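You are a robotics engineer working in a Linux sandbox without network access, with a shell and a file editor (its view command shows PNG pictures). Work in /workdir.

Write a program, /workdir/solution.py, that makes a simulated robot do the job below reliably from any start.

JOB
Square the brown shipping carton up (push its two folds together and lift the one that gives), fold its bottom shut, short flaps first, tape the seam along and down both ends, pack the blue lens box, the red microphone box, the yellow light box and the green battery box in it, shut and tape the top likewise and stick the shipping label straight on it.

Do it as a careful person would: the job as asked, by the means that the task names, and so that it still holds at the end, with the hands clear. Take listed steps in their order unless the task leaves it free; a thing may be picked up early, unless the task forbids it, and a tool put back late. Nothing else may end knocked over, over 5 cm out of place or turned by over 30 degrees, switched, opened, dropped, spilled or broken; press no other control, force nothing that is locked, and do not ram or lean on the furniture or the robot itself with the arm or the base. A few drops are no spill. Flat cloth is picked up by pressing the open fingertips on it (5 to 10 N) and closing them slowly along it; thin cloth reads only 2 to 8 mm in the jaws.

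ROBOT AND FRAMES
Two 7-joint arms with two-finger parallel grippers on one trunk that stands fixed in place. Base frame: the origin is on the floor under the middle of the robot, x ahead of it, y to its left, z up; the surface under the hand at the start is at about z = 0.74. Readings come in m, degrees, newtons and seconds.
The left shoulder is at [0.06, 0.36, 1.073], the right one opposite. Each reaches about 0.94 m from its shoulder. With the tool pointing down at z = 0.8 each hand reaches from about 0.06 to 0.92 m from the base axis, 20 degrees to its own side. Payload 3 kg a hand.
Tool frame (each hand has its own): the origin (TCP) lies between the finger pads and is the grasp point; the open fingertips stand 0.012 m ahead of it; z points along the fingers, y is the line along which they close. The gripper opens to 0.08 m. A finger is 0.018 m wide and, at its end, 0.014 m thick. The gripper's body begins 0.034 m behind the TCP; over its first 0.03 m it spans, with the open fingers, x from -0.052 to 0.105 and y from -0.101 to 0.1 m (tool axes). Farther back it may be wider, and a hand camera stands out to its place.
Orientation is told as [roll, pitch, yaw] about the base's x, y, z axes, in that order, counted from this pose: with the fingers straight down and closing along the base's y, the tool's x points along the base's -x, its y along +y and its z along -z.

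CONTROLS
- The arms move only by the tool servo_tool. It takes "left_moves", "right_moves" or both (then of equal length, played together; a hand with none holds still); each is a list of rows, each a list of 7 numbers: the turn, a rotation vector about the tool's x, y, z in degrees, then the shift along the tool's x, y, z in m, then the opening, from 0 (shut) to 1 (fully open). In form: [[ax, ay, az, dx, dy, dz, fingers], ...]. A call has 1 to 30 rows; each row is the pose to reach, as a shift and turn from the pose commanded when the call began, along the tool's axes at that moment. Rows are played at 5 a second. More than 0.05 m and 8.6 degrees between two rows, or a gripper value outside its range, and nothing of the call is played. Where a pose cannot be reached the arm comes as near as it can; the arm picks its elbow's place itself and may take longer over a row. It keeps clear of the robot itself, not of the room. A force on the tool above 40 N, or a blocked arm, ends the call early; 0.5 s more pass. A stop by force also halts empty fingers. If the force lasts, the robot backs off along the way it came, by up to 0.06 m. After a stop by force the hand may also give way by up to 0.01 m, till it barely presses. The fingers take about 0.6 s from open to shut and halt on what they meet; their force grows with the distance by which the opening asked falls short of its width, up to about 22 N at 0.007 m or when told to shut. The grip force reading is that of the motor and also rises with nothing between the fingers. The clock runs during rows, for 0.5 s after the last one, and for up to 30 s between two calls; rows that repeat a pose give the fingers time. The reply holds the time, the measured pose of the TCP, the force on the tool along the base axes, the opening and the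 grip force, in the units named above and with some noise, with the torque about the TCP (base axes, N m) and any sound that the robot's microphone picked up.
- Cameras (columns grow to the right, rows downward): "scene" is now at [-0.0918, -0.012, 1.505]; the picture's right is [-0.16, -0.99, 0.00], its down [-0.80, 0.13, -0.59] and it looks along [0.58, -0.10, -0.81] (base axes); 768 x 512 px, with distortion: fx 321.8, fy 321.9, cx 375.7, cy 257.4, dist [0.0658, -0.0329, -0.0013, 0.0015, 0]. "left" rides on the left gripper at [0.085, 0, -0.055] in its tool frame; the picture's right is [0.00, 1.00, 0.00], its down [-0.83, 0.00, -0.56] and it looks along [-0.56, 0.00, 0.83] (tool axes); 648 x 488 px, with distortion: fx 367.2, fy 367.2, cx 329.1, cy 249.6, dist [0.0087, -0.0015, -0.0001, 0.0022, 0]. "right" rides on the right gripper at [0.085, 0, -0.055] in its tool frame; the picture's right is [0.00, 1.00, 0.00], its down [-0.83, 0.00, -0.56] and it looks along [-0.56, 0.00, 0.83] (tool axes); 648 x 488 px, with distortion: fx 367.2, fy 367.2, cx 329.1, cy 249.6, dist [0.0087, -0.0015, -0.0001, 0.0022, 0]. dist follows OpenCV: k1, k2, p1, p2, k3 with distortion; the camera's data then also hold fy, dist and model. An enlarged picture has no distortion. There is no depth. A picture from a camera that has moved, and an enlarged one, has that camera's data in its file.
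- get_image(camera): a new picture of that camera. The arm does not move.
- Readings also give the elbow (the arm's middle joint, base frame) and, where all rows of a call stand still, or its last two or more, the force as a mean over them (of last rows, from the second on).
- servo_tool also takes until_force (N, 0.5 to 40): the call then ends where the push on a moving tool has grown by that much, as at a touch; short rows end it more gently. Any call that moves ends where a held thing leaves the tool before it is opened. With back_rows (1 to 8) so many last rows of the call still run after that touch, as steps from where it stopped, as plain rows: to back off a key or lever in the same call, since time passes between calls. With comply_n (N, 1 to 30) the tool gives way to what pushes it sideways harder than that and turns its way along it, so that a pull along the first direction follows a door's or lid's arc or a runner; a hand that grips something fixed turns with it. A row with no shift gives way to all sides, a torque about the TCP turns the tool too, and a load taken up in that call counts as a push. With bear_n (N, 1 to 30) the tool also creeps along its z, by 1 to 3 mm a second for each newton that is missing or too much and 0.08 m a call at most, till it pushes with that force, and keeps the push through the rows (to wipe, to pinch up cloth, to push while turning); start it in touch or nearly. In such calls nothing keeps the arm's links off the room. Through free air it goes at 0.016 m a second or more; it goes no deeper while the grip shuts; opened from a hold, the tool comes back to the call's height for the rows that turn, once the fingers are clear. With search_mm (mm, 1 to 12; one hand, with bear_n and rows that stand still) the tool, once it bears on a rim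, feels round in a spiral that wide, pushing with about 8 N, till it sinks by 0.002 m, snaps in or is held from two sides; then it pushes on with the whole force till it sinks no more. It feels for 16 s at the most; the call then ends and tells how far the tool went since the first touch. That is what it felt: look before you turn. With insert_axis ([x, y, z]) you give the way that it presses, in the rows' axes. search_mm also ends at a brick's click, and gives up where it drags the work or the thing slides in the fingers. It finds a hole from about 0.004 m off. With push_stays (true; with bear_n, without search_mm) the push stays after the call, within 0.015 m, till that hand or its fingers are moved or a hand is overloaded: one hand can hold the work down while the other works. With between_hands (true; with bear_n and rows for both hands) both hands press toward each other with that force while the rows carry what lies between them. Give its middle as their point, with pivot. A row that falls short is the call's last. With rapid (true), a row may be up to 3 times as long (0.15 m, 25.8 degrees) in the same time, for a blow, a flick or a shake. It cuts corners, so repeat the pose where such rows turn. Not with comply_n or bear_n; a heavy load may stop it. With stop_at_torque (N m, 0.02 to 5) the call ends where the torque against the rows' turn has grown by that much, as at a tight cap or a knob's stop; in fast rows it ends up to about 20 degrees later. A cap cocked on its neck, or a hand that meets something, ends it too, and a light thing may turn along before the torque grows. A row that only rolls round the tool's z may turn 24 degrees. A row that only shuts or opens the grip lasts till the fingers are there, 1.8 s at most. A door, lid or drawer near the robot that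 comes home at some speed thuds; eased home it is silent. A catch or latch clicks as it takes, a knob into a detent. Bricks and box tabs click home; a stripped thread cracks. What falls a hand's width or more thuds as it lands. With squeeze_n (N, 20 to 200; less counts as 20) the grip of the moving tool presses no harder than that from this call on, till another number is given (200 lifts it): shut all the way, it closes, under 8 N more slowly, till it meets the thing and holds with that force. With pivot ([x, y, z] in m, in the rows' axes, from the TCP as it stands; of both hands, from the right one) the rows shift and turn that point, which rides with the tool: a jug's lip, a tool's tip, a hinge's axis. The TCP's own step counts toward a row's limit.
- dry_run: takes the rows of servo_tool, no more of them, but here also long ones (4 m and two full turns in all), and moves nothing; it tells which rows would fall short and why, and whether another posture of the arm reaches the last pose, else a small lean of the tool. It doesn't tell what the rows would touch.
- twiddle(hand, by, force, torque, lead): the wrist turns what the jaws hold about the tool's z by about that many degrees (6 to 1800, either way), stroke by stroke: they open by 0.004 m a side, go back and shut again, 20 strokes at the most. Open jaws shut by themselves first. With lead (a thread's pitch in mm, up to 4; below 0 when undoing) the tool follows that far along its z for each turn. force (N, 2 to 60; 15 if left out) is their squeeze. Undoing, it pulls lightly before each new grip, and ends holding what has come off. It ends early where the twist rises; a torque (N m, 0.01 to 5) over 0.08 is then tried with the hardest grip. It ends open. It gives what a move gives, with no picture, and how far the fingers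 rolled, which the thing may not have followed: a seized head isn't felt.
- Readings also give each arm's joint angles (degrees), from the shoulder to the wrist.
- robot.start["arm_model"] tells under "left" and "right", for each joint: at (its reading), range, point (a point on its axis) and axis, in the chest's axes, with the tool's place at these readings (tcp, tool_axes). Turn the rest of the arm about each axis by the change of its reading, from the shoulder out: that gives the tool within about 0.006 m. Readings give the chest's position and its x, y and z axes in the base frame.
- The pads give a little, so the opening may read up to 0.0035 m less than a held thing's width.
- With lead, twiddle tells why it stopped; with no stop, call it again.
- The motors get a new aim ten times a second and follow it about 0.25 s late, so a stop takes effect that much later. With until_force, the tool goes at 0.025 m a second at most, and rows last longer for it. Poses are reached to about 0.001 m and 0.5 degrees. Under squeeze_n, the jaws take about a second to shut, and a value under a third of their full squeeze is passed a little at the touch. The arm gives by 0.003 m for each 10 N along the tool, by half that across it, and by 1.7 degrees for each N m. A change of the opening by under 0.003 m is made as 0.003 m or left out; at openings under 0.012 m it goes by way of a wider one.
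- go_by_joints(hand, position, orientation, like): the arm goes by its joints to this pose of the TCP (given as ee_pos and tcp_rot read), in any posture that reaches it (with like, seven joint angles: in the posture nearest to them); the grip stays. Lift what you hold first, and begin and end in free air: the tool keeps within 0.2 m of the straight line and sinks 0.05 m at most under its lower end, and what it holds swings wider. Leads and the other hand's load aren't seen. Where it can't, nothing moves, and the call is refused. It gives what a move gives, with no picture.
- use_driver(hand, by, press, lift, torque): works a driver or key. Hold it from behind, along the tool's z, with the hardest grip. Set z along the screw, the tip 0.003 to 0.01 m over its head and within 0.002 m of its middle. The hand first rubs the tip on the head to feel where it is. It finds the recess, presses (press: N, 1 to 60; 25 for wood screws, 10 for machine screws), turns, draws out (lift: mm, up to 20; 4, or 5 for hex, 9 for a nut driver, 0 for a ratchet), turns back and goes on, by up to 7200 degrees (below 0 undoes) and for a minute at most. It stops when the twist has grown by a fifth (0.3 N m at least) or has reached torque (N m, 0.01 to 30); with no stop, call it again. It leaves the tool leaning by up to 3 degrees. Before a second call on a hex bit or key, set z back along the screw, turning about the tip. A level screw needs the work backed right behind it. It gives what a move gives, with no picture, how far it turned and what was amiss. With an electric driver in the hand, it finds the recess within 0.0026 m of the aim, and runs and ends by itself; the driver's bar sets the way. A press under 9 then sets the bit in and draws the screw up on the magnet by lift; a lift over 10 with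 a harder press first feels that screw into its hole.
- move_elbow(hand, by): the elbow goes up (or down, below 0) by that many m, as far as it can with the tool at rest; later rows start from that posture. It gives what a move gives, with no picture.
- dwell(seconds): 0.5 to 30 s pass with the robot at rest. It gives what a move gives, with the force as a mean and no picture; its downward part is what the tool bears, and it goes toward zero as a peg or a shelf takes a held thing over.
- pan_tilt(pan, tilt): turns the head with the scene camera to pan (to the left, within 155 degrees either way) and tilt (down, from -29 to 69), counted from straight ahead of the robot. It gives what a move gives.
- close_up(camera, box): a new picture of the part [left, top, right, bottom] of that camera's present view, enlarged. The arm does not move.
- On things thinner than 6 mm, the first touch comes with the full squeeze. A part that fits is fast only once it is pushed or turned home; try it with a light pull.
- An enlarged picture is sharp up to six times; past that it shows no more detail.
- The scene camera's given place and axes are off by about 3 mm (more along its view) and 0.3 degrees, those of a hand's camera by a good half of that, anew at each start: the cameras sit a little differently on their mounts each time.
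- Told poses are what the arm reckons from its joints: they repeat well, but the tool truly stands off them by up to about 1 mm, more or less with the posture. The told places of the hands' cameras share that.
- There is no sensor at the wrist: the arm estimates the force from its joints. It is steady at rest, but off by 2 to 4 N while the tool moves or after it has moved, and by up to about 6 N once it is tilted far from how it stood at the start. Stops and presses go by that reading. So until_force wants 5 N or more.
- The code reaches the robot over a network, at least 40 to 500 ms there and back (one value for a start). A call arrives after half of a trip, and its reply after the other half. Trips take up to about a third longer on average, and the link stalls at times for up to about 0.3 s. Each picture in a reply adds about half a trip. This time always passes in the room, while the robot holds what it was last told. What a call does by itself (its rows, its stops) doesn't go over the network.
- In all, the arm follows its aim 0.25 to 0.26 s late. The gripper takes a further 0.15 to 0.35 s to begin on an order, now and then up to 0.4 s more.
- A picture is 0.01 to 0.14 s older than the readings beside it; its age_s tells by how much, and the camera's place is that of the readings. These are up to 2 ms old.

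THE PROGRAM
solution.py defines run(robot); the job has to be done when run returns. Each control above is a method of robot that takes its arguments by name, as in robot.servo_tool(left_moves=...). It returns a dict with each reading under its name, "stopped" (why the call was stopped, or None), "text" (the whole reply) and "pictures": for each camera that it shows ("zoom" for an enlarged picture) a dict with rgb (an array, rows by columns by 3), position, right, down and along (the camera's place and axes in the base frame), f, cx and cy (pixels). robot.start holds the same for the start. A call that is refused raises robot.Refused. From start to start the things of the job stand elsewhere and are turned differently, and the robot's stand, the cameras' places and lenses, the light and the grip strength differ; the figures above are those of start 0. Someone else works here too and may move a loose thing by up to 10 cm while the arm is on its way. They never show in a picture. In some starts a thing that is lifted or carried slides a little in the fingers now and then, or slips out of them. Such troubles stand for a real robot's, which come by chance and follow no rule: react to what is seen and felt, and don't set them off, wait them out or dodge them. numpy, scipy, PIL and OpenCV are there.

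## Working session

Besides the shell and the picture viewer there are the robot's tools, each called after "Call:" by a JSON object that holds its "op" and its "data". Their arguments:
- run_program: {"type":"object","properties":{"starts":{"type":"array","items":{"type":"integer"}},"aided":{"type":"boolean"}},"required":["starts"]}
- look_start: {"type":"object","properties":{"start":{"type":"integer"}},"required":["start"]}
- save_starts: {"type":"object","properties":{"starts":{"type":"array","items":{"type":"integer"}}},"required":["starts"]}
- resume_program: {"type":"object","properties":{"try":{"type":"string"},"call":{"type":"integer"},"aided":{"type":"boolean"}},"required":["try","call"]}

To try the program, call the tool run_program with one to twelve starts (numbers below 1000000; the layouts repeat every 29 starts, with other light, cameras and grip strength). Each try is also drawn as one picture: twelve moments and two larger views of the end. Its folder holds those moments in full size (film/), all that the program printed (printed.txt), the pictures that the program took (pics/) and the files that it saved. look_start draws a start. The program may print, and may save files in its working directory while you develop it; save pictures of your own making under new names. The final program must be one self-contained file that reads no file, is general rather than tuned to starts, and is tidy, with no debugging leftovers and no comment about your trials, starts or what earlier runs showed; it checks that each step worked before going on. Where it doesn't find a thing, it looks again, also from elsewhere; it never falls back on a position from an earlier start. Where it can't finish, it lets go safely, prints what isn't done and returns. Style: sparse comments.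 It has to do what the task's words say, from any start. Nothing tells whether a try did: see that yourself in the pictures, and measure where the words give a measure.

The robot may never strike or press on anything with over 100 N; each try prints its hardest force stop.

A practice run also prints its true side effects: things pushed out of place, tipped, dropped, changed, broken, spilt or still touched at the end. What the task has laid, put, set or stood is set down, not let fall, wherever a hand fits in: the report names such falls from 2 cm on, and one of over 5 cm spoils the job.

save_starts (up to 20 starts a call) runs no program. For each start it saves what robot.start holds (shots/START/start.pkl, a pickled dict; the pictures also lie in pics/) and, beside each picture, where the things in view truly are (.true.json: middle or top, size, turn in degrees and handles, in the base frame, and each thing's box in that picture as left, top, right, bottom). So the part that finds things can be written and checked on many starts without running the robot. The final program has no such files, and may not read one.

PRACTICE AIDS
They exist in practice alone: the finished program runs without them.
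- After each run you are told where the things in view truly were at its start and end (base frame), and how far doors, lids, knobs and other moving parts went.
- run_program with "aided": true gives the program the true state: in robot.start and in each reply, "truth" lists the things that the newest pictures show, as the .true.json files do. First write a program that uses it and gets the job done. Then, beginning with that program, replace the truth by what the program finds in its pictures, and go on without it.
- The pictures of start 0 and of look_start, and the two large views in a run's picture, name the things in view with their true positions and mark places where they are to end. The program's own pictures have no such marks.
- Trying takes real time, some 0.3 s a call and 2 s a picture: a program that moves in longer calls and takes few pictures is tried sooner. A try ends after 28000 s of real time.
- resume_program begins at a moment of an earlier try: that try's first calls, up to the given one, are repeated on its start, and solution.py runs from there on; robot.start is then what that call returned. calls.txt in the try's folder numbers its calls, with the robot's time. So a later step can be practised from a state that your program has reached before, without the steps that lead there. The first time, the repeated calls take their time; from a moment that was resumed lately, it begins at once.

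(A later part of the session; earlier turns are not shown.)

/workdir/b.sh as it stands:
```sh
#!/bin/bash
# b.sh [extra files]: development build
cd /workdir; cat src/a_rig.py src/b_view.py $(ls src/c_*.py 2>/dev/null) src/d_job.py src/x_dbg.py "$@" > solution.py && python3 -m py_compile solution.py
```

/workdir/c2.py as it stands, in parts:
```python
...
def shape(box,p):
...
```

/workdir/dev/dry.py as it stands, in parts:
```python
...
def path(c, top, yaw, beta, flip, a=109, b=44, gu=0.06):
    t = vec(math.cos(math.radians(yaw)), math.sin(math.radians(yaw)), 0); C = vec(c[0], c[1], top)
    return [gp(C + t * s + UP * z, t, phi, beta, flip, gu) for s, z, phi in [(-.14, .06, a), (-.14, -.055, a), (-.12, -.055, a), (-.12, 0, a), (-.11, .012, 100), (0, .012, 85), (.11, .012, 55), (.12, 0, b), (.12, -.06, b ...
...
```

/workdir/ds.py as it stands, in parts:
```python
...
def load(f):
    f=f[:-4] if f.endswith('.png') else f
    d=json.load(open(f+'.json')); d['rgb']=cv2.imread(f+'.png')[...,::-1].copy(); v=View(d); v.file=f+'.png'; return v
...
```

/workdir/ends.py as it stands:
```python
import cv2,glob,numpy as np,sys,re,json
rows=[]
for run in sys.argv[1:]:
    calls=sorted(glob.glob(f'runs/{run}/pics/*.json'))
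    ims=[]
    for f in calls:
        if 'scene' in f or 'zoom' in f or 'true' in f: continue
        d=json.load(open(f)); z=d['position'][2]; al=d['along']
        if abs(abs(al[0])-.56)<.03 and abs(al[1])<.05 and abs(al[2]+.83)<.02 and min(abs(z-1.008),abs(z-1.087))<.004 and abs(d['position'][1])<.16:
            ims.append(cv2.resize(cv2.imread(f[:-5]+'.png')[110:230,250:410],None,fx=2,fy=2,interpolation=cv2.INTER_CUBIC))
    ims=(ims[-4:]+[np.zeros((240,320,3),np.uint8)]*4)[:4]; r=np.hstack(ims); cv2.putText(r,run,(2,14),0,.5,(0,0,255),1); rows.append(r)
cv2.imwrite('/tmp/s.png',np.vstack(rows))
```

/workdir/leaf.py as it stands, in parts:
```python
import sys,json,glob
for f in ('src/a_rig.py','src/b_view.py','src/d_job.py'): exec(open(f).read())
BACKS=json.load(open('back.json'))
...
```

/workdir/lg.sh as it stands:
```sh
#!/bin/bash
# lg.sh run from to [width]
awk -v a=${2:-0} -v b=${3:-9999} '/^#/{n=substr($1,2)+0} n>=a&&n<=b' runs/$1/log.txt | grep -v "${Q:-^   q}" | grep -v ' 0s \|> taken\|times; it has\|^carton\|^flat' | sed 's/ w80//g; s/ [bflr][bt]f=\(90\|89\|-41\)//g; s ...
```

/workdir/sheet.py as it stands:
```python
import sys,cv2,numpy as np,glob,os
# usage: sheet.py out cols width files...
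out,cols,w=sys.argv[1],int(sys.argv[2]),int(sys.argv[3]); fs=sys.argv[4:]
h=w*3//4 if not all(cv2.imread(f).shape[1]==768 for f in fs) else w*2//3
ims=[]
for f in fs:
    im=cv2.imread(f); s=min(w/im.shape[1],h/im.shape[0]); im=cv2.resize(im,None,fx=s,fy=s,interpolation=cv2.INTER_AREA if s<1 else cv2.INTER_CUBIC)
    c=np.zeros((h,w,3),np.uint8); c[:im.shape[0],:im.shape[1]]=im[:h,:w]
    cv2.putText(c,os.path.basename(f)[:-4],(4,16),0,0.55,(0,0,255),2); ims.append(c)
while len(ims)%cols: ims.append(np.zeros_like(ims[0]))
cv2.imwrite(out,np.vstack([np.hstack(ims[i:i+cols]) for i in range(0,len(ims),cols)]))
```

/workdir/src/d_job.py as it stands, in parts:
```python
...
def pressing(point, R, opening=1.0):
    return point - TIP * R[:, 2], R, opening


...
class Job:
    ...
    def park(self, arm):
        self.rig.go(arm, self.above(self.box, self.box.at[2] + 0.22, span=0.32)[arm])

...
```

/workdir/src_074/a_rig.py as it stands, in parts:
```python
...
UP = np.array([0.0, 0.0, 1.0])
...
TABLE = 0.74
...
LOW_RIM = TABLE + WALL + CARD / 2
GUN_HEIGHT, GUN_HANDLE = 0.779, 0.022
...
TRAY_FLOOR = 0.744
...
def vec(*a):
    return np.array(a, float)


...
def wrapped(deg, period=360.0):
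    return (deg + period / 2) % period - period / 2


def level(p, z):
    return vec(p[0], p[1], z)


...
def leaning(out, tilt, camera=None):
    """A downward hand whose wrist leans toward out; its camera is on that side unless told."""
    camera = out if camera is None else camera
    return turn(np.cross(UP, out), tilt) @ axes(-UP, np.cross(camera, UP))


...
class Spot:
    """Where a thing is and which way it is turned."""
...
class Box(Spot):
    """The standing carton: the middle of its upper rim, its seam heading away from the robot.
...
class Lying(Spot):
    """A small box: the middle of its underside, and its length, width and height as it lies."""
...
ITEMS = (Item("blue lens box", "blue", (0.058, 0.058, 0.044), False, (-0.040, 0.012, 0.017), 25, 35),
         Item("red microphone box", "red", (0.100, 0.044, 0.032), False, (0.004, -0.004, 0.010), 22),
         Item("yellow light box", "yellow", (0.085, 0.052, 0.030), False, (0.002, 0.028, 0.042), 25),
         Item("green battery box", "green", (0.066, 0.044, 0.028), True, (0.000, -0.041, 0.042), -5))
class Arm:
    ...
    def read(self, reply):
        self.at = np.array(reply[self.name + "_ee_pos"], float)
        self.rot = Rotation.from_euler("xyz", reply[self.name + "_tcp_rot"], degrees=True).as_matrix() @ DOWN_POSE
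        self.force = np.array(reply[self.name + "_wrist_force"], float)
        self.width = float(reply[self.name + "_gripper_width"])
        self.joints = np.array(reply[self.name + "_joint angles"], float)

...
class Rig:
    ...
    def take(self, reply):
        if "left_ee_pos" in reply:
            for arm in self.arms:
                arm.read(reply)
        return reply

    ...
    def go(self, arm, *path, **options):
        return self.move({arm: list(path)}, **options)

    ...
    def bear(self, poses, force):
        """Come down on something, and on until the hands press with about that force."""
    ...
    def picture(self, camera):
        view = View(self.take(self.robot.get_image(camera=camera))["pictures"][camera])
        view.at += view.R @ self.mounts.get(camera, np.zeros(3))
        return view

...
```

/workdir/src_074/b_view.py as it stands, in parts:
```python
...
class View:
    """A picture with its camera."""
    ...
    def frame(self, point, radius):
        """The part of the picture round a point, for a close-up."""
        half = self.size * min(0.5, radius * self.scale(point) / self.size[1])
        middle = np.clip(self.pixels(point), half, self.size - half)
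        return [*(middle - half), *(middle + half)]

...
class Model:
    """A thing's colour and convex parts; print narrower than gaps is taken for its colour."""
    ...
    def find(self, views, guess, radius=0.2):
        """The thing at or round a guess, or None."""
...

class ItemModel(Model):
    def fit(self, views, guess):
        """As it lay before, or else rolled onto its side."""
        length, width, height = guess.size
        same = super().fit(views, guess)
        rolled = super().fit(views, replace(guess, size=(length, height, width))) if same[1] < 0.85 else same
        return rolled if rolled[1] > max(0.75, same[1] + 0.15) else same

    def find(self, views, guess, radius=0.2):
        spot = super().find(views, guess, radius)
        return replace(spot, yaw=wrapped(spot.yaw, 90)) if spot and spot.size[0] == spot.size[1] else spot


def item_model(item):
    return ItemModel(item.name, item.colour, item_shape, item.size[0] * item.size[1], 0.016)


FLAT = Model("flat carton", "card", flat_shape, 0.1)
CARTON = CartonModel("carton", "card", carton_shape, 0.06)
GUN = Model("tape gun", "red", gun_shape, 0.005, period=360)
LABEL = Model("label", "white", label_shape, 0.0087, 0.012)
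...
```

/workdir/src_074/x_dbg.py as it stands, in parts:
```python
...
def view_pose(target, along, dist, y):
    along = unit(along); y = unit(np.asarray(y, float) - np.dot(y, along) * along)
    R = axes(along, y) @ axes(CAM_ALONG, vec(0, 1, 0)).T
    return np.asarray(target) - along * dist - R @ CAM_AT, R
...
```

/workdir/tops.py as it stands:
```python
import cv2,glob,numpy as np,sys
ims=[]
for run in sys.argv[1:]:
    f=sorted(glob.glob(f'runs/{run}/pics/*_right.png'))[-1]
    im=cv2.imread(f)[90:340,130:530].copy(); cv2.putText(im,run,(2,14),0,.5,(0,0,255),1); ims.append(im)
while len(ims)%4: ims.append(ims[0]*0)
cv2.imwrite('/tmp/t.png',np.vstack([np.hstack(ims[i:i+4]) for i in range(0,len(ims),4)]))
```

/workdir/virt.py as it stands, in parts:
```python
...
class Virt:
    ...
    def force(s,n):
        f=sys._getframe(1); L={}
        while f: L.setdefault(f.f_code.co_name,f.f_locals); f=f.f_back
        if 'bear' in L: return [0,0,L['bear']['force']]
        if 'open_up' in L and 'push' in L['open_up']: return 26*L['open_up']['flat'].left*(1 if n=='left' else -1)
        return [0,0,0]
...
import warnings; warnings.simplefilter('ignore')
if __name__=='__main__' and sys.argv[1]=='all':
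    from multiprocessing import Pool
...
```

View /tmp/t.png

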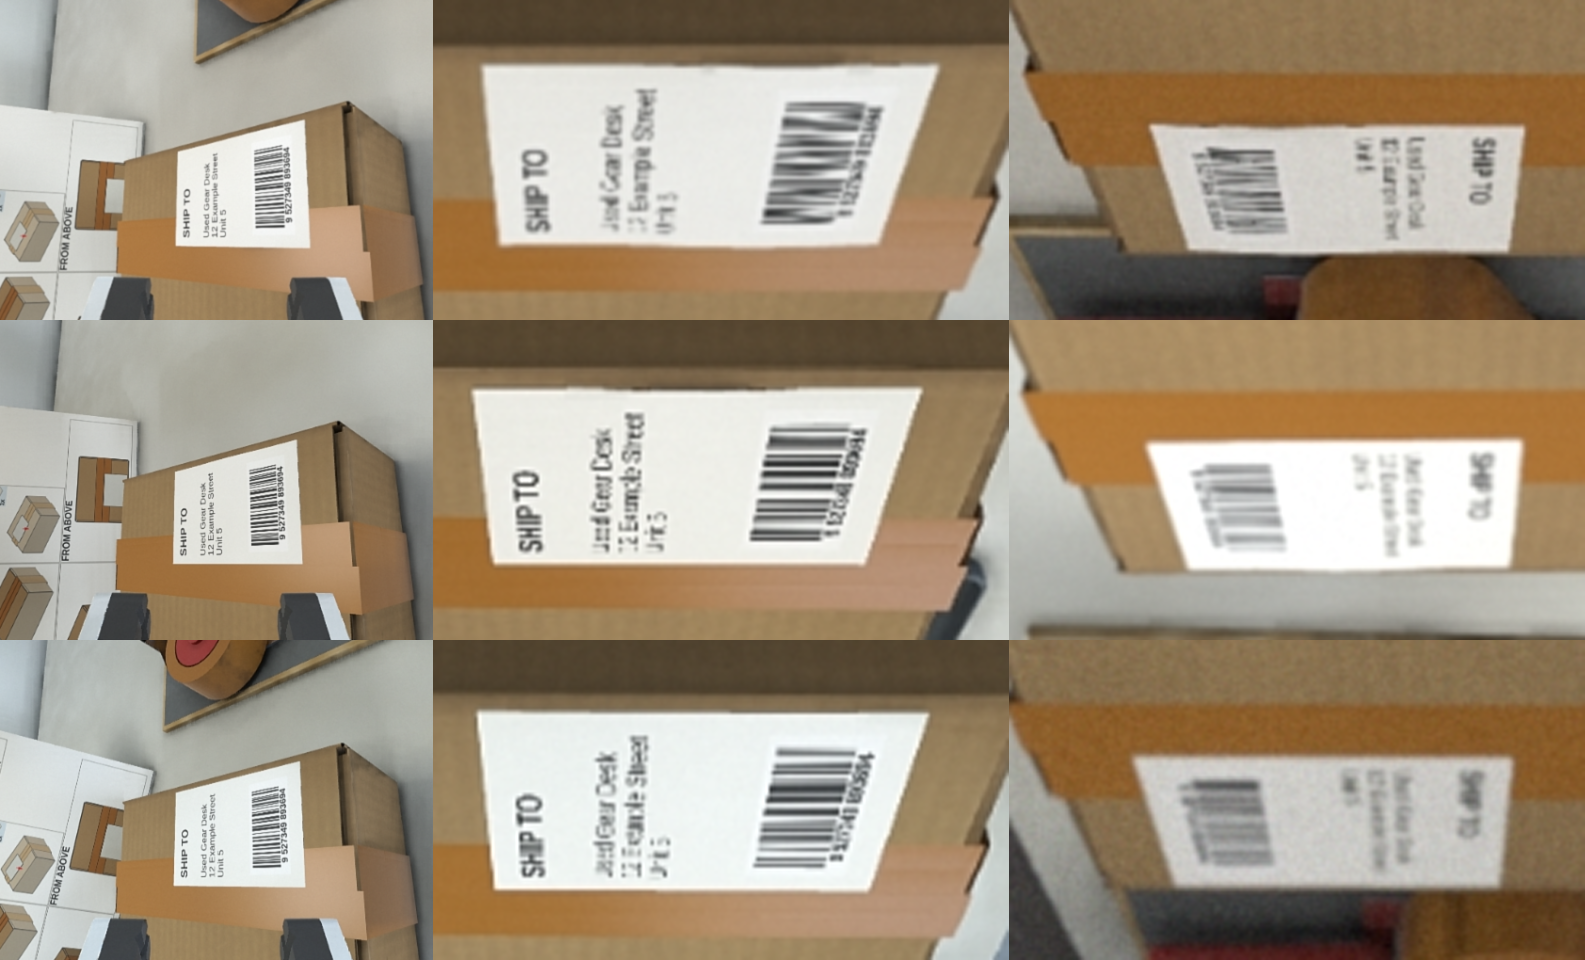

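```bash
cd /workdir && python3 - <<'E'
import re,glob,json,numpy as np
for f in sorted(glob.glob('runs/074*/log.txt')+glob.glob('runs/06[14]*/log.txt')):
    L=[l for l in open(f) if 'lay_label' in l or 'take_label' in l]
    out=[]; last=None
    for l in L:
        m=re.search(r'label\[([^\]]*)\] y(\S+) t(\S+)',l); R=re.search(r'R\[([^\]]*)\] F\[([^\]]*)\]',l)
        if m:
            p=np.array(eval(m.group(1))); r=np.array(eval(R.group(1)))
            if 'lay_label' in l:
                if last is None: last=r
                out.append('%d,%d t%s'%((p[0]-last[0])*1000,(p[2]-.845)*1000+.5,m.group(3)))
    if out: print(f[5:-8],' | '.join(out))
E
python3 - <<'E'
import cv2,glob,numpy as np,os
ims=[]
for d in sorted(glob.glob('/workdir/runs/07[45]*')+glob.glob('/workdir/runs/06[14]*')):
    if 'is packed' not in open(d+'/printed.txt').read(): continue
    r=sorted(glob.glob(d+'/pics/*_right.png'))
    a=cv2.resize(cv2.imread(r[-1])[178:204,285:450],None,fx=3,fy=3,interpolation=cv2.INTER_CUBIC); cv2.putText(a,os.path.basename(d),(2,72),0,.5,(0,0,255),1); ims.append(a)
while len(ims)%3: ims.append(ims[0]*0)
cv2.imwrite('/tmp/t.png',np.vstack([np.hstack(ims[i:i+3]) for i in range(0,len(ims),3)]))
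E
```

```text
061_start100 29,77 t58 | 25,21 t18 | 21,14 t0 | 18,13 t14 | 15,0 t0
061_start101 28,77 t57 | 23,21 t19 | 21,14 t0 | 19,12 t0 | 14,0 t0
061_start102 30,77 t57 | 25,21 t18 | 22,14 t1 | 20,12 t1 | 15,0 t0
061_start103 28,78 t57 | 24,21 t20 | 20,14 t0 | 18,12 t2 | 12,0 t0
061_start104 27,77 t57 | 23,21 t20 | 20,14 t0 | 16,14 t15 | 13,0 t0
061_start110 29,78 t57 | 25,21 t19 | 21,14 t2 | 17,14 t14 | 15,1 t1
064_start111 29,77 t57 | 25,21 t18 | 22,14 t0 | 19,12 t0 | 15,0 t0
064_start113 29,78 t57 | 25,21 t20 | 21,14 t0 | 18,12 t3 | 14,0 t0
064_start114 27,78 t58 | 24,21 t20 | 19,14 t1 | 17,12 t2 | 13,0 t0
064_start115 30,77 t57 | 25,21 t19 | 22,14 t1 | 20,12 t0 | 15,0 t1
074_start116 27,77 t57 | 23,21 t20 | 20,14 t0 | 17,12 t0 | 14,0 t0
074_start117 29,77 t57 | 25,21 t19 | 21,14 t1 | 19,12 t0 | 15,0 t0
074_start120 28,78 t57 | 24,21 t21 | 20,14 t0 | 18,12 t2 | 13,0 t0
074_start122 30,76 t57 | 26,20 t19 | 23,14 t0 | 20,11 t0 | 17,1 t0
074_start124 30,76 t57 | 26,21 t20 | 22,14 t0 | 20,12 t0 | 16,0 t0
074_start133 30,77 t57 | 26,21 t20 | 22,14 t1 | 19,12 t1 | 14,0 t0
074_start136 30,78 t57 | 26,21 t20 | 21,14 t0 | 19,12 t1 | 13,0 t0
074_start138 29,78 t57 | 25,21 t20 | 21,14 t1 | 19,12 t1 | 13,0 t0
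```

View /tmp/t.png

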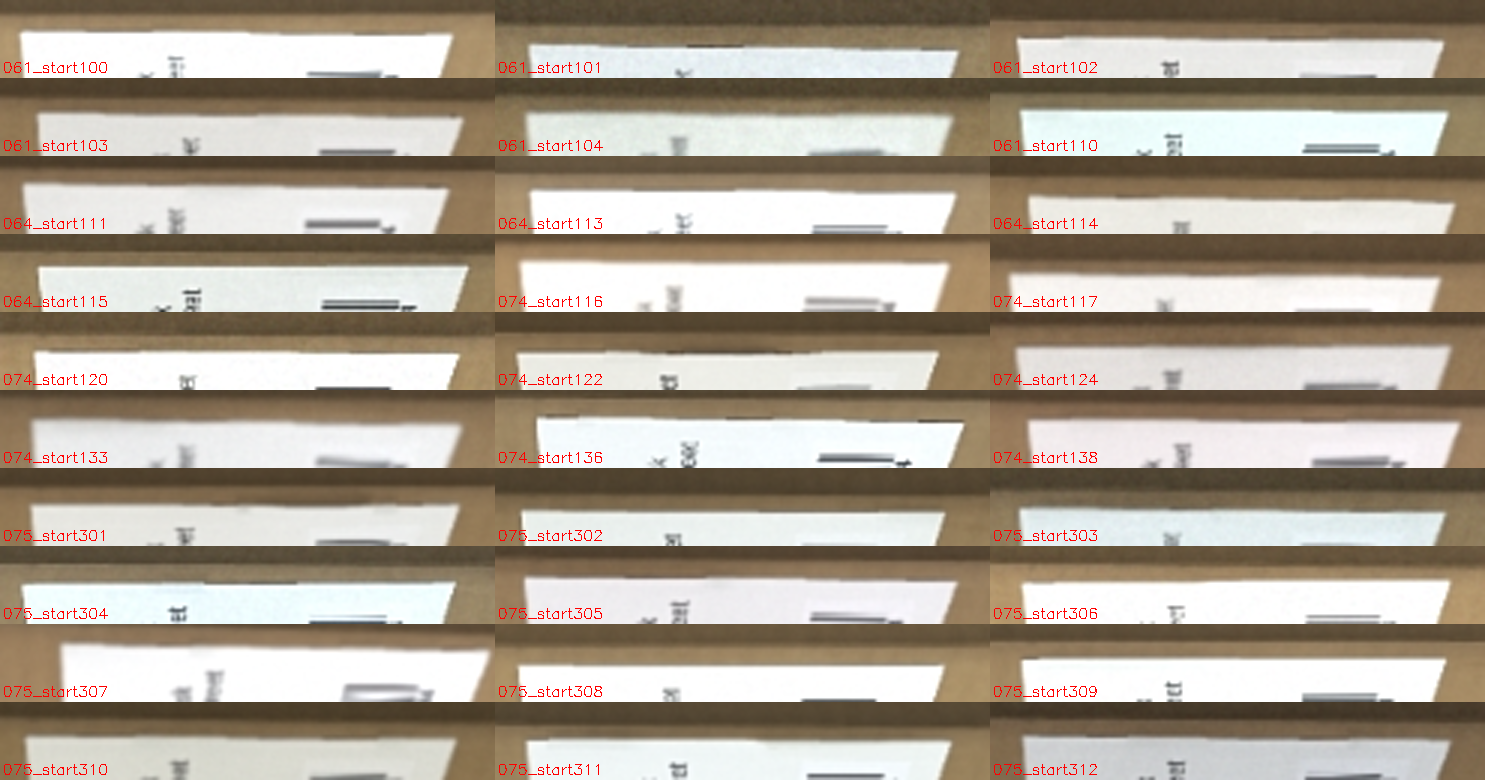

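```bash
cd /workdir && cat > dev/i1.py <<'E'


def _run(robot):
    job = Job(robot); rig, arm = job.rig, job.right
    mid = vec(0.515, 0.004, 0.8445)
    job.box = Box(vec(0.5405, 0.044, LOW_RIM), 0.0)
    job.park(job.left)
    def shot():
        edge = mid + vec(0, -0.038, 0)
        p, R = view_pose(edge, vec(0, 1, -0.3), 0.17, vec(-1, 0, 0))
        rig.go(arm, (p + 0.12 * UP, R, 1.0), (p,), hold=2, slack=0.03)
        v = rig.picture('right'); f = [int(x) for x in v.frame(edge, 0.05)]
        rig.take(robot.close_up(camera='right', box=f))
        rig.go(arm, (p + 0.12 * UP,))
    def shot():
        edge = mid + vec(0, -0.038, 0)
        rig.go(arm, (edge + vec(0, -0.13, 0.075), leaning(vec(0, -1, 0), 30), 1.0), hold=2, slack=0.03)
        v = rig.picture('right'); f = [int(x) for x in v.frame(edge, 0.05)]
        rig.take(robot.close_up(camera='right', box=f))
    shot()
    R = leaning(vec(0, -1, 0), 0)
    rig.go(arm, (mid + 0.1 * UP, R, 0.0))
    for d in (0.0, -0.023, -0.045):
        rig.bear({arm: pressing(mid + vec(d, 0, 0), R, 0.0)}, 16)
        rig.go(arm, (None,), hold=5)
        rig.go(arm, (arm.p + 0.015 * UP,))
    rig.go(arm, (mid + 0.1 * UP, R, 0.0))
    shot()
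E
./b.sh dev/i1.py
```

```text
(no output)
```

Call:
{"op": "resume_program", "data": {"try": "075_start301", "call": 319, "aided": true}}

```text
start 301: the program ran to its end; ended at 675 s after 29 calls; force stops 0; side effects: none; picture: runs/076_start301/film.png
truly, at the start (base frame, m): brown shipping carton middle [0.458, 0.138, 0.742], turned -101.0 degrees; blue lens box middle [0.566, 0.414, 0.766], turned -87.0 degrees; brown shipping carton inside top [0.414, 0.146, 0.823], turned -101.0 degrees; red microphone box middle [0.539, 0.326, 0.76], turned -3.0 degrees; yellow light box middle [0.433, 0.418, 0.759], turned 2.0 degrees; green battery box middle [0.415, 0.328, 0.758], turned -6.0 degrees; shipping label middle [0.548, -0.37, 0.825], turned -91.0 degrees; brown shipping carton back top flap middle [0.518, -0.036, 0.751], turned to 0.0 degrees (shut 90.0, open 0.0); brown shipping carton front top flap middle [0.548, 0.121, 0.742], turned to 0.0 degrees (shut 90.0, open 0.0); brown shipping carton left top flap middle [0.55, 0.151, 0.748], turned to 0.0 degrees (shut 90.0, open 0.0); carton leaflet middle [0.864, 0.076, 0.873], turned -92.0 degrees; brown shipping carton back wall middle [0.428, -0.019, 0.751], turned to 178.0 degrees (shut 90.0, open 0.0); brown shipping carton left wall middle [0.464, 0.168, 0.748], turned to 2.0 degrees (shut 90.0, open 0.0); shallow goods tray middle [0.487, 0.373, 0.747], turned -91.0 degrees; red tape gun middle [0.489, -0.245, 0.779], turned -1.0 degrees; brown shipping carton back bottom flap middle [0.338, -0.002, 0.751], turned to 0.0 degrees (shut 90.0, open 0.0)
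truly, at the end (base frame, m): brown shipping carton middle [0.539, 0.126, 0.792], turned 0.0 degrees; blue lens box middle [0.467, 0.054, 0.769], turned 177.0 degrees; red microphone box middle [0.546, 0.042, 0.759], turned -89.0 degrees; yellow light box middle [0.543, 0.074, 0.79], turned -89.0 degrees; green battery box middle [0.542, 0.006, 0.789], turned 1.0 degrees; shipping label middle [0.515, 0.005, 0.845], turned -90.0 degrees; red tape gun middle [0.493, -0.247, 0.779], turned 0.0 degrees; brown shipping carton back wall middle [0.542, -0.038, 0.792], turned to 91.2 degrees (shut 90.0, open 0.0); brown shipping carton back top flap middle [0.542, 0.003, 0.843], turned to 90.2 degrees (shut 90.0, open 0.0); brown shipping carton left top flap middle [0.47, 0.045, 0.839], turned to 89.9 degrees (shut 90.0, open 0.0); brown shipping carton back bottom flap middle [0.542, 0.003, 0.742], turned to 90.0 degrees (shut 90.0, open 0.0); brown shipping carton left wall middle [0.429, 0.044, 0.792], turned to 88.8 degrees (shut 90.0, open 0.0); brown shipping carton front top flap middle [0.539, 0.085, 0.843], turned to 90.1 degrees (shut 90.0, open 0.0); brown shipping carton left bottom flap middle [0.47, 0.045, 0.745], turned to 89.7 degrees (shut 90.0, open 0.0); brown shipping carton right wall middle [0.653, 0.044, 0.792], turned to 88.8 degrees (shut 90.0, open 0.0); brown shipping carton front bottom flap middle [0.539, 0.085, 0.742], turned to 90.0 degrees (shut 90.0, open 0.0)
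truly, parts that move: brown shipping carton back top flap turns from 90 (shut) to 0 (open) degrees: 0 at the start, -83.1 to 90.3 on the way, 90.2 at the end; brown shipping carton front top flap turns from 90 (shut) to 0 (open) degrees: 0 at the start, -83.4 to 90.3 on the way, 90.1 at the end; brown shipping carton left top flap turns from 90 (shut) to 0 (open) degrees: 0 at the start, 0 to 112.6 on the way, 89.9 at the end; brown shipping carton back wall turns from 90 (shut) to 0 (open) degrees: 178 at the start, 45 to 178 on the way, 91.2 at the end; brown shipping carton left wall turns from 90 (shut) to 0 (open) degrees: 2 at the start, 2 to 135 on the way, 88.8 at the end; brown shipping carton back bottom flap turns from 90 (shut) to 0 (open) degrees: 0 at the start, 0 to 90.4 on the way, 90 at the end; brown shipping carton left bottom flap turns from 90 (shut) to 0 (open) degrees: 0 at the start, 0 to 172 on the way, 89.7 at the end; brown shipping carton front bottom flap turns from 90 (shut) to 0 (open) degrees: 0 at the start, 0 to 90.4 on the way, 90 at the end
```

```bash
cd /workdir && cp final_075.py solution.py; ./lg.sh 076_start301 0 999 150 | sed 's/ L\[[^]]*\] F\[[^]]*\]//' | cut -c1-110; python3 - <<'E'
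import cv2,glob,numpy as np
z=sorted(glob.glob('/workdir/runs/076_start301/pics/*zoom.png')); print(z)
ims=[cv2.imread(f) for f in z]
cv2.imwrite('/tmp/t.png',np.hstack(ims))
E
```

```text
#1 640s __init__:653 R[.544,-.145,1.034] F[-1,-1,-1]  C[.539,.126,.792] y0 t90 battery[.542,.005,.789] y1 t0 g
#2 641s park:697 R[.544,-.146,1.033] F[0,-1,-2]  feeder[.574,-.37,.787] y-91 t0
#3 643s  R[.515,-.165,.919] F[0,-2,-1]  board[.49,-.307,.745] y-91 t0
#6 645s  R[.515,.003,.944] F[-1,-2,-2] w0 
#7 647s  R[.514,.003,.866] F[-1,-1,0] w0 
#8 649s  R[.515,.004,.858] F[-2,-2,3] w0 
#9 650s  R[.515,.004,.858] F[-5,-3,10] w0 
#10 651s  R[.515,.004,.858] F[-6,-4,14] w0 
#11 653s  R[.515,.004,.858] F[-6,-4,14] w0 
#12 653s  R[.514,.004,.866] F[-1,-1,-1] w0 
#13 654s  R[.492,.004,.866] F[0,-1,0] w0 
#14 656s  R[.492,.004,.859] F[-2,-1,6] w0 
#15 657s  R[.492,.004,.858] F[-4,-3,11] w0 
#16 658s  R[.492,.004,.858] F[-6,-4,16] w0 
#17 660s  R[.492,.004,.858] F[-5,-4,16] w0 
#18 661s  R[.492,.004,.866] F[0,-1,-1] w0 
#19 662s  R[.469,.004,.866] F[-1,-1,0] w0 
#20 664s  R[.469,.003,.858] F[-2,-2,4] w0 
#21 665s  R[.469,.003,.858] F[-5,-4,11] w0 
#22 666s  R[.469,.003,.858] F[-5,-4,13] w0 
#23 668s  R[.469,.003,.858] F[-5,-4,13] w0 
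#24 668s  R[.47,.003,.866] F[-1,0,-1] w0 
#25 670s  R[.514,.003,.944] F[-1,-1,-1] w0 
#26 672s  R[.515,-.164,.919] F[-1,-2,0] 
['/workdir/runs/076_start301/pics/370_zoom.png', '/workdir/runs/076_start301/pics/393_zoom.png']
```

View /tmp/t.png

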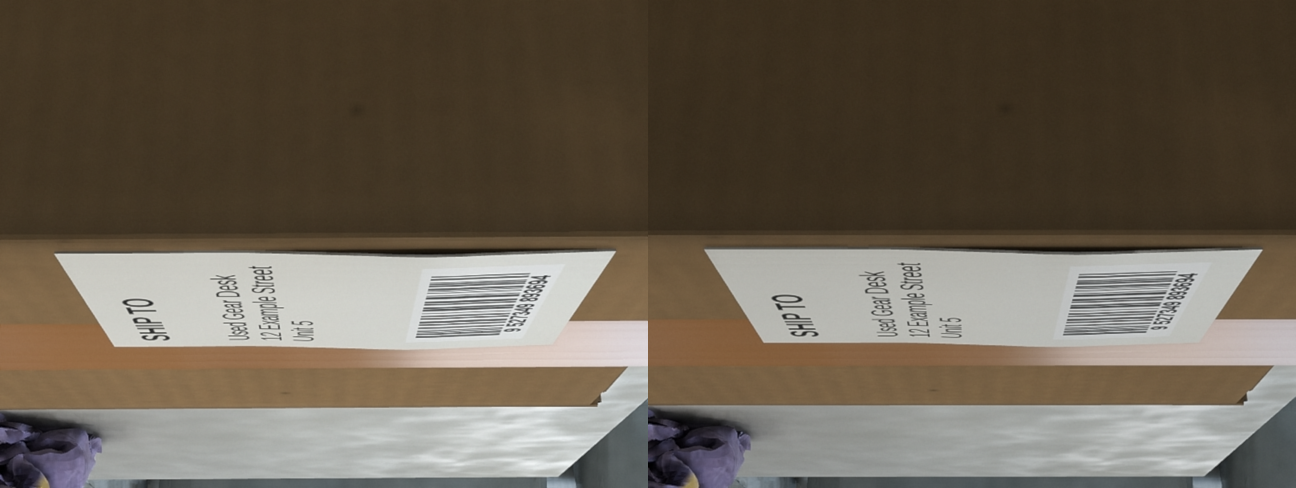

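```bash
cd /workdir && cat > dev/i2.py <<'E'


def _run(robot):
    job = Job(robot); rig, arm = job.rig, job.right
    mid = vec(0.515, 0.004, 0.8445)
    job.box = Box(vec(0.5405, 0.044, LOW_RIM), 0.0)
    job.park(job.left)
    def shot():
        edge = mid + vec(0, -0.038, 0)
        rig.go(arm, (mid + 0.1 * UP,), (edge + vec(0, -0.13, 0.075), leaning(vec(0, -1, 0), 30), 1.0), hold=2, slack=0.03)
        v = rig.picture('right'); f = [int(x) for x in v.frame(edge, 0.05)]
        rig.take(robot.close_up(camera='right', box=f))
    R = leaning(vec(-1, 0, 0), 0)
    R = leaning(vec(0, -1, 0), 0)
    rig.go(arm, (mid + 0.1 * UP, R, 0.0))
    for d in (0.08, 0.04, -0.023):
        rig.go(arm, pressing(mid + vec(d, 0, 0.008), R, 0.0), hold=2); f0 = arm.force[2]; out = []
        for h in (0.004, 0.003, 0.002, 0.001, 0, -0.002, -0.005):
            rig.go(arm, pressing(mid + vec(d, 0, h), R, 0.0), speed=0.01, hold=2); out.append('%.1f:%.1f' % ((arm.at[2] - .012 - .8445) * 1000, arm.force[2] - f0))
        print(d, *out)
        rig.go(arm, (arm.p + 0.015 * UP,))
    rig.go(arm, pressing(mid + vec(0.045, 0, 0.008), R, 0.0))
    rig.go(arm, pressing(mid + vec(0.045, 0, -0.001), R, 0.0), pressing(mid + vec(-0.05, 0, -0.001), R, 0.0), speed=0.02, hold=1)
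    rig.go(arm, (arm.p + 0.015 * UP,))
    shot()
E
./b.sh dev/i2.py
```

```text
(no output)
```

Call:
{"op": "resume_program", "data": {"try": "075_start301", "call": 319, "aided": true}}

```text
start 301: the program ran to its end; ended at 691 s after 37 calls; force stops 0; side effects: none; picture: runs/077_start301/film.png
truly, at the start (base frame, m): brown shipping carton middle [0.458, 0.138, 0.742], turned -101.0 degrees; blue lens box middle [0.566, 0.414, 0.766], turned -87.0 degrees; brown shipping carton inside top [0.414, 0.146, 0.823], turned -101.0 degrees; red microphone box middle [0.539, 0.326, 0.76], turned -3.0 degrees; yellow light box middle [0.433, 0.418, 0.759], turned 2.0 degrees; green battery box middle [0.415, 0.328, 0.758], turned -6.0 degrees; shipping label middle [0.548, -0.37, 0.825], turned -91.0 degrees; brown shipping carton back top flap middle [0.518, -0.036, 0.751], turned to 0.0 degrees (shut 90.0, open 0.0); brown shipping carton front top flap middle [0.548, 0.121, 0.742], turned to 0.0 degrees (shut 90.0, open 0.0); brown shipping carton left top flap middle [0.55, 0.151, 0.748], turned to 0.0 degrees (shut 90.0, open 0.0); carton leaflet middle [0.864, 0.076, 0.873], turned -92.0 degrees; brown shipping carton back wall middle [0.428, -0.019, 0.751], turned to 178.0 degrees (shut 90.0, open 0.0); brown shipping carton left wall middle [0.464, 0.168, 0.748], turned to 2.0 degrees (shut 90.0, open 0.0); shallow goods tray middle [0.487, 0.373, 0.747], turned -91.0 degrees; red tape gun middle [0.489, -0.245, 0.779], turned -1.0 degrees; brown shipping carton back bottom flap middle [0.338, -0.002, 0.751], turned to 0.0 degrees (shut 90.0, open 0.0)
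truly, at the end (base frame, m): brown shipping carton middle [0.488, 0.124, 0.792], turned -9.0 degrees; shipping label middle [0.445, 0.008, 0.846], turned -99.0 degrees; red tape gun middle [0.493, -0.247, 0.779], turned 0.0 degrees; brown shipping carton back wall middle [0.466, -0.038, 0.792], turned to 91.2 degrees (shut 90.0, open 0.0); brown shipping carton back top flap middle [0.472, 0.002, 0.843], turned to 90.1 degrees (shut 90.0, open 0.0); brown shipping carton right top flap middle [0.547, 0.031, 0.839], turned to 89.8 degrees (shut 90.0, open 0.0); packing tool board middle [0.49, -0.307, 0.745], turned -91.0 degrees; brown shipping carton right wall middle [0.588, 0.026, 0.792], turned to 88.8 degrees (shut 90.0, open 0.0); brown shipping carton back bottom flap middle [0.472, 0.002, 0.742], turned to 90.0 degrees (shut 90.0, open 0.0); label feeder middle [0.574, -0.37, 0.787], turned -91.0 degrees; brown shipping carton left top flap middle [0.407, 0.054, 0.839], turned to 89.8 degrees (shut 90.0, open 0.0); brown shipping carton front top flap middle [0.482, 0.084, 0.843], turned to 90.1 degrees (shut 90.0, open 0.0); brown shipping carton left wall middle [0.367, 0.06, 0.792], turned to 88.8 degrees (shut 90.0, open 0.0); brown shipping carton front bottom flap middle [0.482, 0.084, 0.742], turned to 90.0 degrees (shut 90.0, open 0.0); carton leaflet middle [0.864, 0.076, 0.873], turned -92.0 degrees
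truly, parts that move: brown shipping carton back top flap turns from 90 (shut) to 0 (open) degrees: 0 at the start, 0 to 90.1 on the way, 90.1 at the end; brown shipping carton front top flap turns from 90 (shut) to 0 (open) degrees: 0 at the start, 0 to 90.2 on the way, 90.1 at the end; brown shipping carton left top flap turns from 90 (shut) to 0 (open) degrees: 0 at the start, 0 to 89.9 on the way, 89.8 at the end; brown shipping carton back wall turns from 90 (shut) to 0 (open) degrees: 178 at the start, 91.2 to 178 on the way, 91.2 at the end; brown shipping carton left wall turns from 90 (shut) to 0 (open) degrees: 2 at the start, 2 to 88.8 on the way, 88.8 at the end; brown shipping carton back bottom flap turns from 90 (shut) to 0 (open) degrees: 0 at the start, 0 to 90 on the way, 90 at the end; brown shipping carton right top flap turns from 90 (shut) to 0 (open) degrees: 89.9 at the start, 89.8 to 89.9 on the way, 89.8 at the end; brown shipping carton right wall turns from 90 (shut) to 0 (open) degrees: 88.8 at the start, 88.8 to 88.8 on the way, 88.8 at the end
0.08 4.0:-0.5 2.8:0.2 1.7:0.7 0.7:0.2 0.3:1.7 0.2:6.4 0.2:12.5
0.04 3.5:0.1 2.8:0.9 1.7:0.8 0.8:1.0 0.8:3.1 0.7:7.1 0.7:13.3
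-0.023 4.1:1.2 3.0:1.4 2.2:1.4 2.1:4.0 2.1:6.1 2.0:10.8 1.9:17.4
```

```bash
cd /workdir && cp final_075.py solution.py
ls runs/075_start{304,310,312}/pics/*zoom.png runs/074_start{120,136}/pics/*zoom.png; grep -h "SEE" runs/074_start{120,136}/log.txt | grep -m6 -n "gun\|NONE"; grep -m2 "SEE tape" runs/074_start136/log.txt; python3 sheet.py /tmp/t.png 3 520 runs/075_start{304,310,312}/pics/*zoom.png runs/074_start120/pics/*zoom.png
```

```text
runs/074_start120/pics/006_zoom.png
runs/074_start120/pics/012_zoom.png
runs/074_start136/pics/006_zoom.png
runs/074_start136/pics/012_zoom.png
runs/075_start304/pics/006_zoom.png
runs/075_start304/pics/012_zoom.png
runs/075_start310/pics/006_zoom.png
runs/075_start310/pics/011_zoom.png
runs/075_start312/pics/006_zoom.png
runs/075_start312/pics/011_zoom.png
runs/075_start312/pics/016_zoom.png
2:   SEE tape gun 0.39 NONE
4:   SEE tape gun 0.96 from guess [-53.   3.  -0.] err [-13.4   1.4  -0.2] 
16:   SEE tape gun 0.94 from guess [11. -1. -0.] err [-2.   0.6 -0.2] 
17:   SEE tape gun 0.82 from guess [ 1.  0. -0.] err [-1.5  0.6 -0.2] 
35:   SEE tape gun 0.93 from guess [ 1.  0. -0.] err [-1.5  0.7 -0.2] 
36:   SEE tape gun 0.81 from guess [1. 0. 0.] err [-0.3  1.1 -0.2] 
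   SEE tape gun 0.37 NONE
   SEE tape gun 0.99 from guess [-68.   1.  -2.] err [-2.6  6.7 -0.2] 
```

View /tmp/t.png

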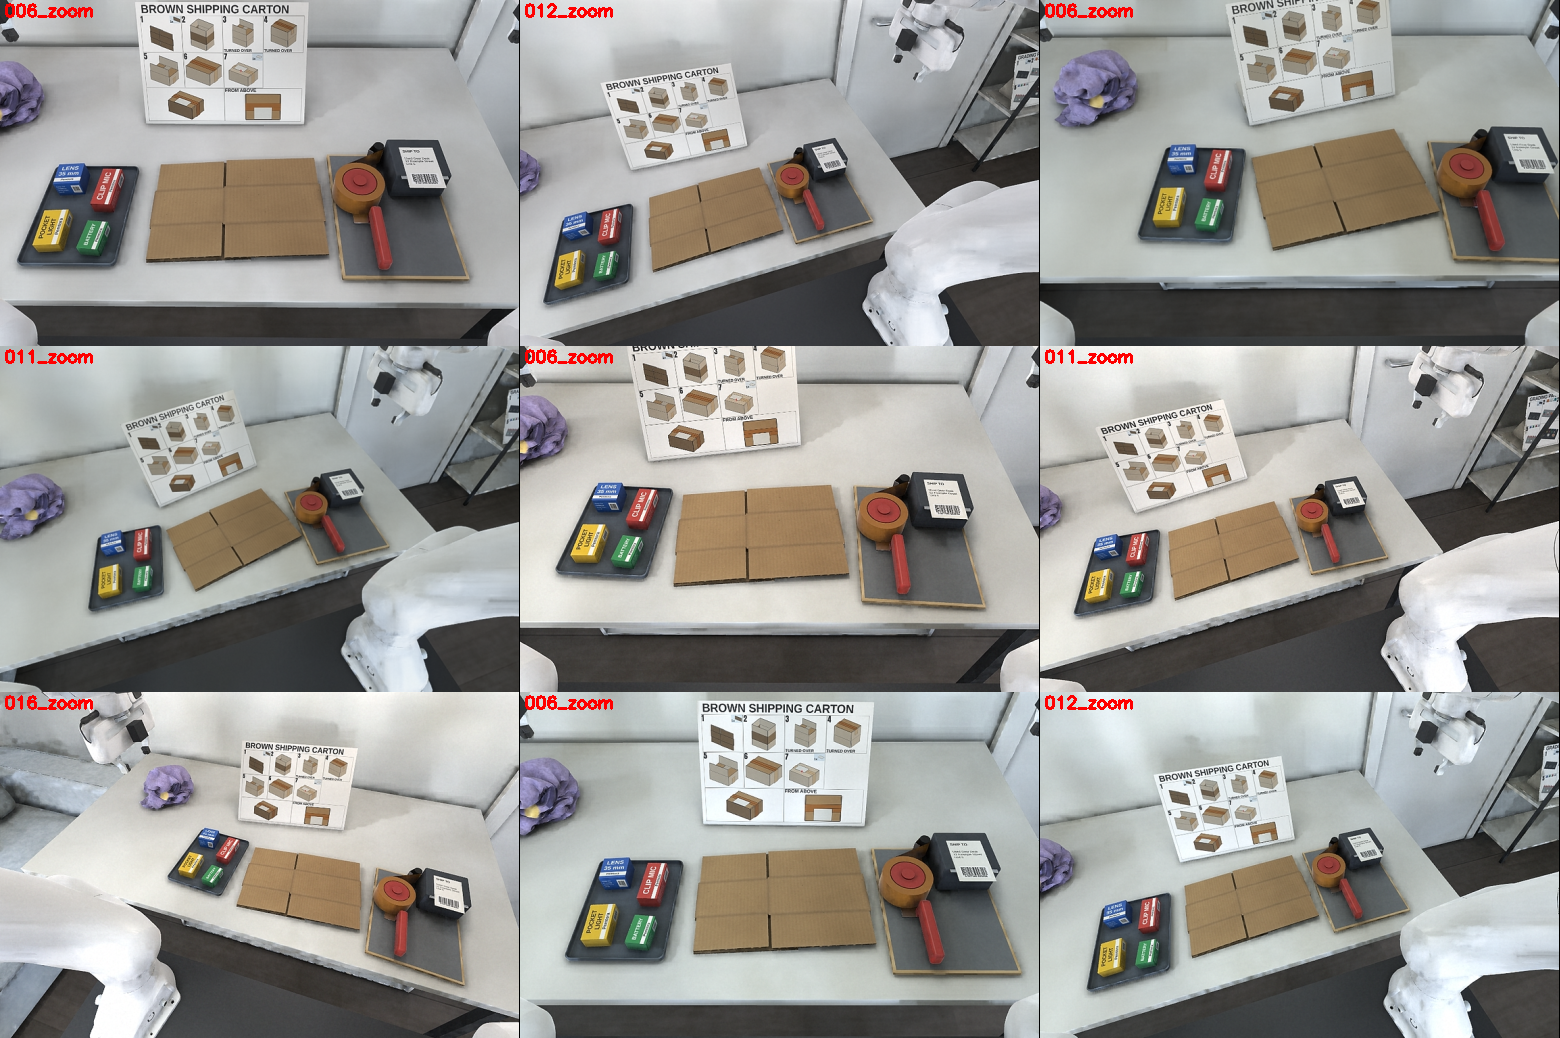

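```bash
cd /workdir && cat > sv2.py <<'E'
import glob,json,sys,time,numpy as np,cv2
from multiprocessing import Pool
src=open('src/a_rig.py').read()+open('src/b_view.py').read(); exec(src)
def one(f):
    d=json.load(open(f[:-4]+'.json')); d['rgb']=cv2.imread(f)[...,::-1].copy(); v=View(d); out=[]; t=time.process_time()
    flat=FLAT.find([v],Spot(vec(.55,0,TABLE),0),.5); out.append(FLAT.score)
    if flat is None: return f,out,None,0
    gun=GUN.find([v],Spot(level(flat.at,GUN_HEIGHT)-vec(0,.3,0),0),.3); out.append(GUN.score)
    tray=level(flat.at,TRAY_FLOOR)+vec(0,.33,0); pos=[]
    for i in ITEMS:
        m=item_model(i); s=m.find([v],Lying(tray,0,i.size),.3); out.append(m.score); pos.append(s)
    rel=None if gun is None or None in pos else [((s.at-gun.at)@gun.ahead,(s.at-gun.at)@gun.left,wrapped(s.yaw-gun.yaw,90),s.size[1]<s.size[2]) for s in pos]
    return f,out,rel,time.process_time()-t
if __name__=='__main__':
    fs=[f for f in sorted(glob.glob('runs/0[5-9]*/pics/0[01]?_zoom.png')) if int(f[5:8])>=53 and not f[5:8] in('076','077')]
    seen={}; fs=[f for f in fs if seen.setdefault(f.split('start')[1],f)==f]
    R=Pool(4).map(one,fs); med=np.median([r[2] for r in R if r[2]],0)
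    print(len(R),'views; cpu max %.1f'%max(r[3] for r in R)); S=np.array([r[1] for r in R if len(r[1])==6]); print('min',S.min(0).round(2),'p10',np.percentile(S,10,axis=0).round(2))
    for f,o,rel,t in R:
        bad=rel is None or min(o)<.7 or (np.abs(np.array(rel)-med).max(0)>[.04,.02,8,.5]).any()
        if bad: print(f[5:].replace('/pics',''),np.round(o,2),rel and np.abs(np.array(rel)-med).max(0).round(3))
E
nproc; time python3 sv2.py
```

```text
2
44 views; cpu max 1.3
min [0.9  0.37 0.89 0.8  0.72 0.75] p10 [0.97 0.41 0.95 0.85 0.8  0.8 ]
056_start105/006_zoom.png [0.99 0.41 0.96 0.86 0.86 0.86] None
056_start91/006_zoom.png [1.   0.47 0.97 0.86 0.87 0.82] None
056_start95/006_zoom.png [0.99 0.41 0.97 0.88 0.87 0.88] None
056_start96/006_zoom.png [1.   0.38 0.96 0.87 0.84 0.8 ] None
061_start101/006_zoom.png [0.99 0.59 0.97 0.86 0.87 0.86] [0.001 0.    0.26  0.   ]
061_start103/006_zoom.png [1.   0.49 0.98 0.86 0.8  0.82] None
061_start109/006_zoom.png [0.99 0.43 0.98 0.89 0.86 0.85] None
074_start120/006_zoom.png [0.99 0.39 0.97 0.88 0.88 0.88] None
074_start136/006_zoom.png [1.   0.37 0.96 0.8  0.88 0.81] None
075_start304/006_zoom.png [1.   0.53 0.98 0.88 0.87 0.88] None
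075_start310/006_zoom.png [1.   0.43 0.89 0.92 0.84 0.78] None
075_start312/006_zoom.png [0.99 0.4  1.   0.87 0.86 0.87] None
075_start312/011_zoom.png [0.99 0.41 1.   0.88 0.83 0.88] None
real	0m15.847s
user	0m30.523s
sys	0m0.334s
```

```bash
cd /workdir && python3 - <<'E'
p='src/b_view.py'; s=open(p).read()
s=s.replace('''class ItemModel(Model):''','''class GunModel(Model):
    def blobs(self, view, guess, radius):
        """Each patch may be the handle or the hub."""
        offsets = [level(part.mean(0) - guess.at, 0) for part in self.shape(guess)]
        return [replace(spot, at=spot.at - offset) for spot in super().blobs(view, guess, radius) for offset in offsets]


class ItemModel(Model):''')
s=s.replace('GUN = Model("tape gun"','GUN = GunModel("tape gun"')
open(p,'w').write(s)
E
python3 sv2.py; cat ds.py | head -50
```

```text
44 views; cpu max 1.0
min [0.9  0.9  0.89 0.8  0.72 0.75] p10 [0.97 0.92 0.95 0.85 0.8  0.8 ]
import json, glob, os, sys, re, pickle
for f in ('src/a_rig.py','src/b_view.py'): exec(compile(open('/workdir/'+f).read(),f,'exec'))
np.set_printoptions(precision=4, suppress=True, linewidth=200)
def load(f):
    f=f[:-4] if f.endswith('.png') else f
    d=json.load(open(f+'.json')); d['rgb']=cv2.imread(f+'.png')[...,::-1].copy(); v=View(d); v.file=f+'.png'; return v
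def obj(d):
    if d is None: return None
    return (Box if 'flaps' in d else Spot)(**{k:(np.array(v) if k=='at' else tuple(v) if k=='flaps' else v) for k,v in d.items()})
def looks(run):
    fs=[f for f in sorted(glob.glob('/workdir/runs/%s/pics/*.png'%run)) if '/000_' not in f]; out=[]; i=0
    for l in open('/workdir/runs/%s/looks.jsonl'%run):
        d=json.loads(l); files=[]
        for n,(c,) in d['pics']:
            while i<len(fs) and not fs[i].endswith(c+'.png'): i+=1
            if i<len(fs): files.append(fs[i]); i+=1
        if len(files)==len(d['pics']): out.append(dict(kind=d['kind'],guess=obj(d['guess']),true=obj(d['true']),files=files,run=run))
    return out
RUNS=[os.path.basename(os.path.dirname(f)) for f in sorted(glob.glob('/workdir/runs/*/looks.jsonl')) if open(f).readline().startswith('{"kind": "survey"')]
def ortho(v,o,ex,ey,xr,yr,res,grid=0.01):
    xs=np.arange(xr[0],xr[1],res); ys=np.arange(yr[1],yr[0],-res)
    P=np.asarray(o,float)+xs[None,:,None]*np.asarray(ex,float)+ys[:,None,None]*np.asarray(ey,float)
    uv=v.pixels(P).astype(np.float32); im=cv2.remap(v.rgb,uv[...,0],uv[...,1],cv2.INTER_LINEAR)[...,::-1].copy()
    if grid:
        for x in np.arange(np.ceil(xr[0]/grid)*grid,xr[1],grid):
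            c=int(round((x-xr[0])/res)); cv2.line(im,(c,0),(c,8),(0,255,255),1); cv2.putText(im,'%d'%round(x*1000),(c-8,20),0,0.33,(0,0,255),1)
        for y in np.arange(np.ceil(yr[0]/grid)*grid,yr[1],grid):
            c=int(round((yr[1]-y)/res)); cv2.line(im,(0,c),(im.shape[1],c) if abs(y)<1e-6 else (40,c),(0,255,255),1); cv2.putText(im,'%d'%round(y*1000),(2,c-2),0,0.38,(0,0,255),1)
    return im
def pic(run,n,cam):
    """picture taken at log line #n"""
    fs=sorted(glob.glob('/workdir/runs/%s/pics/*.png'%run)); fs=[f for f in fs if '/000_' not in f]
    return fs
def seen(run): return [json.loads(l) for l in open('/workdir/runs/%s/looks.jsonl'%run)]
def picfile(run):
    """map from log call number to picture file"""
    fs=[f for f in sorted(glob.glob('/workdir/runs/%s/pics/*.png'%run)) if '/000_' not in f]
    ns=[int(m) for m in re.findall(r'^#(\d+) \S+ ', open('/workdir/runs/%s/log.txt'%run).read(), re.M)]
    return fs,ns

MOUNT={}
def cload(f):
    v=load(f); run=f.split('/runs/')[-1].split('/')[0] if '/runs/' in f else f.split('/')[1]; cam=os.path.basename(f)[4:].split('.')[0]
    if cam in ('left','right'):
        if (run,cam) not in MOUNT: MOUNT[run,cam]=mount_error(load('/workdir/runs/%s/pics/000_%s'%(run,cam)))
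        v.at=v.at+v.R@MOUNT[run,cam]
    return v
def looks2(run):
    fs=[f for f in sorted(glob.glob('/workdir/runs/%s/pics/*.png'%run)) if '/000_' not in f]
    ns=[int(l.split()[0])+1 for l in open('/workdir/runs/%s/calls.txt'%run) if re.search('get_image|close_up',l)]
```

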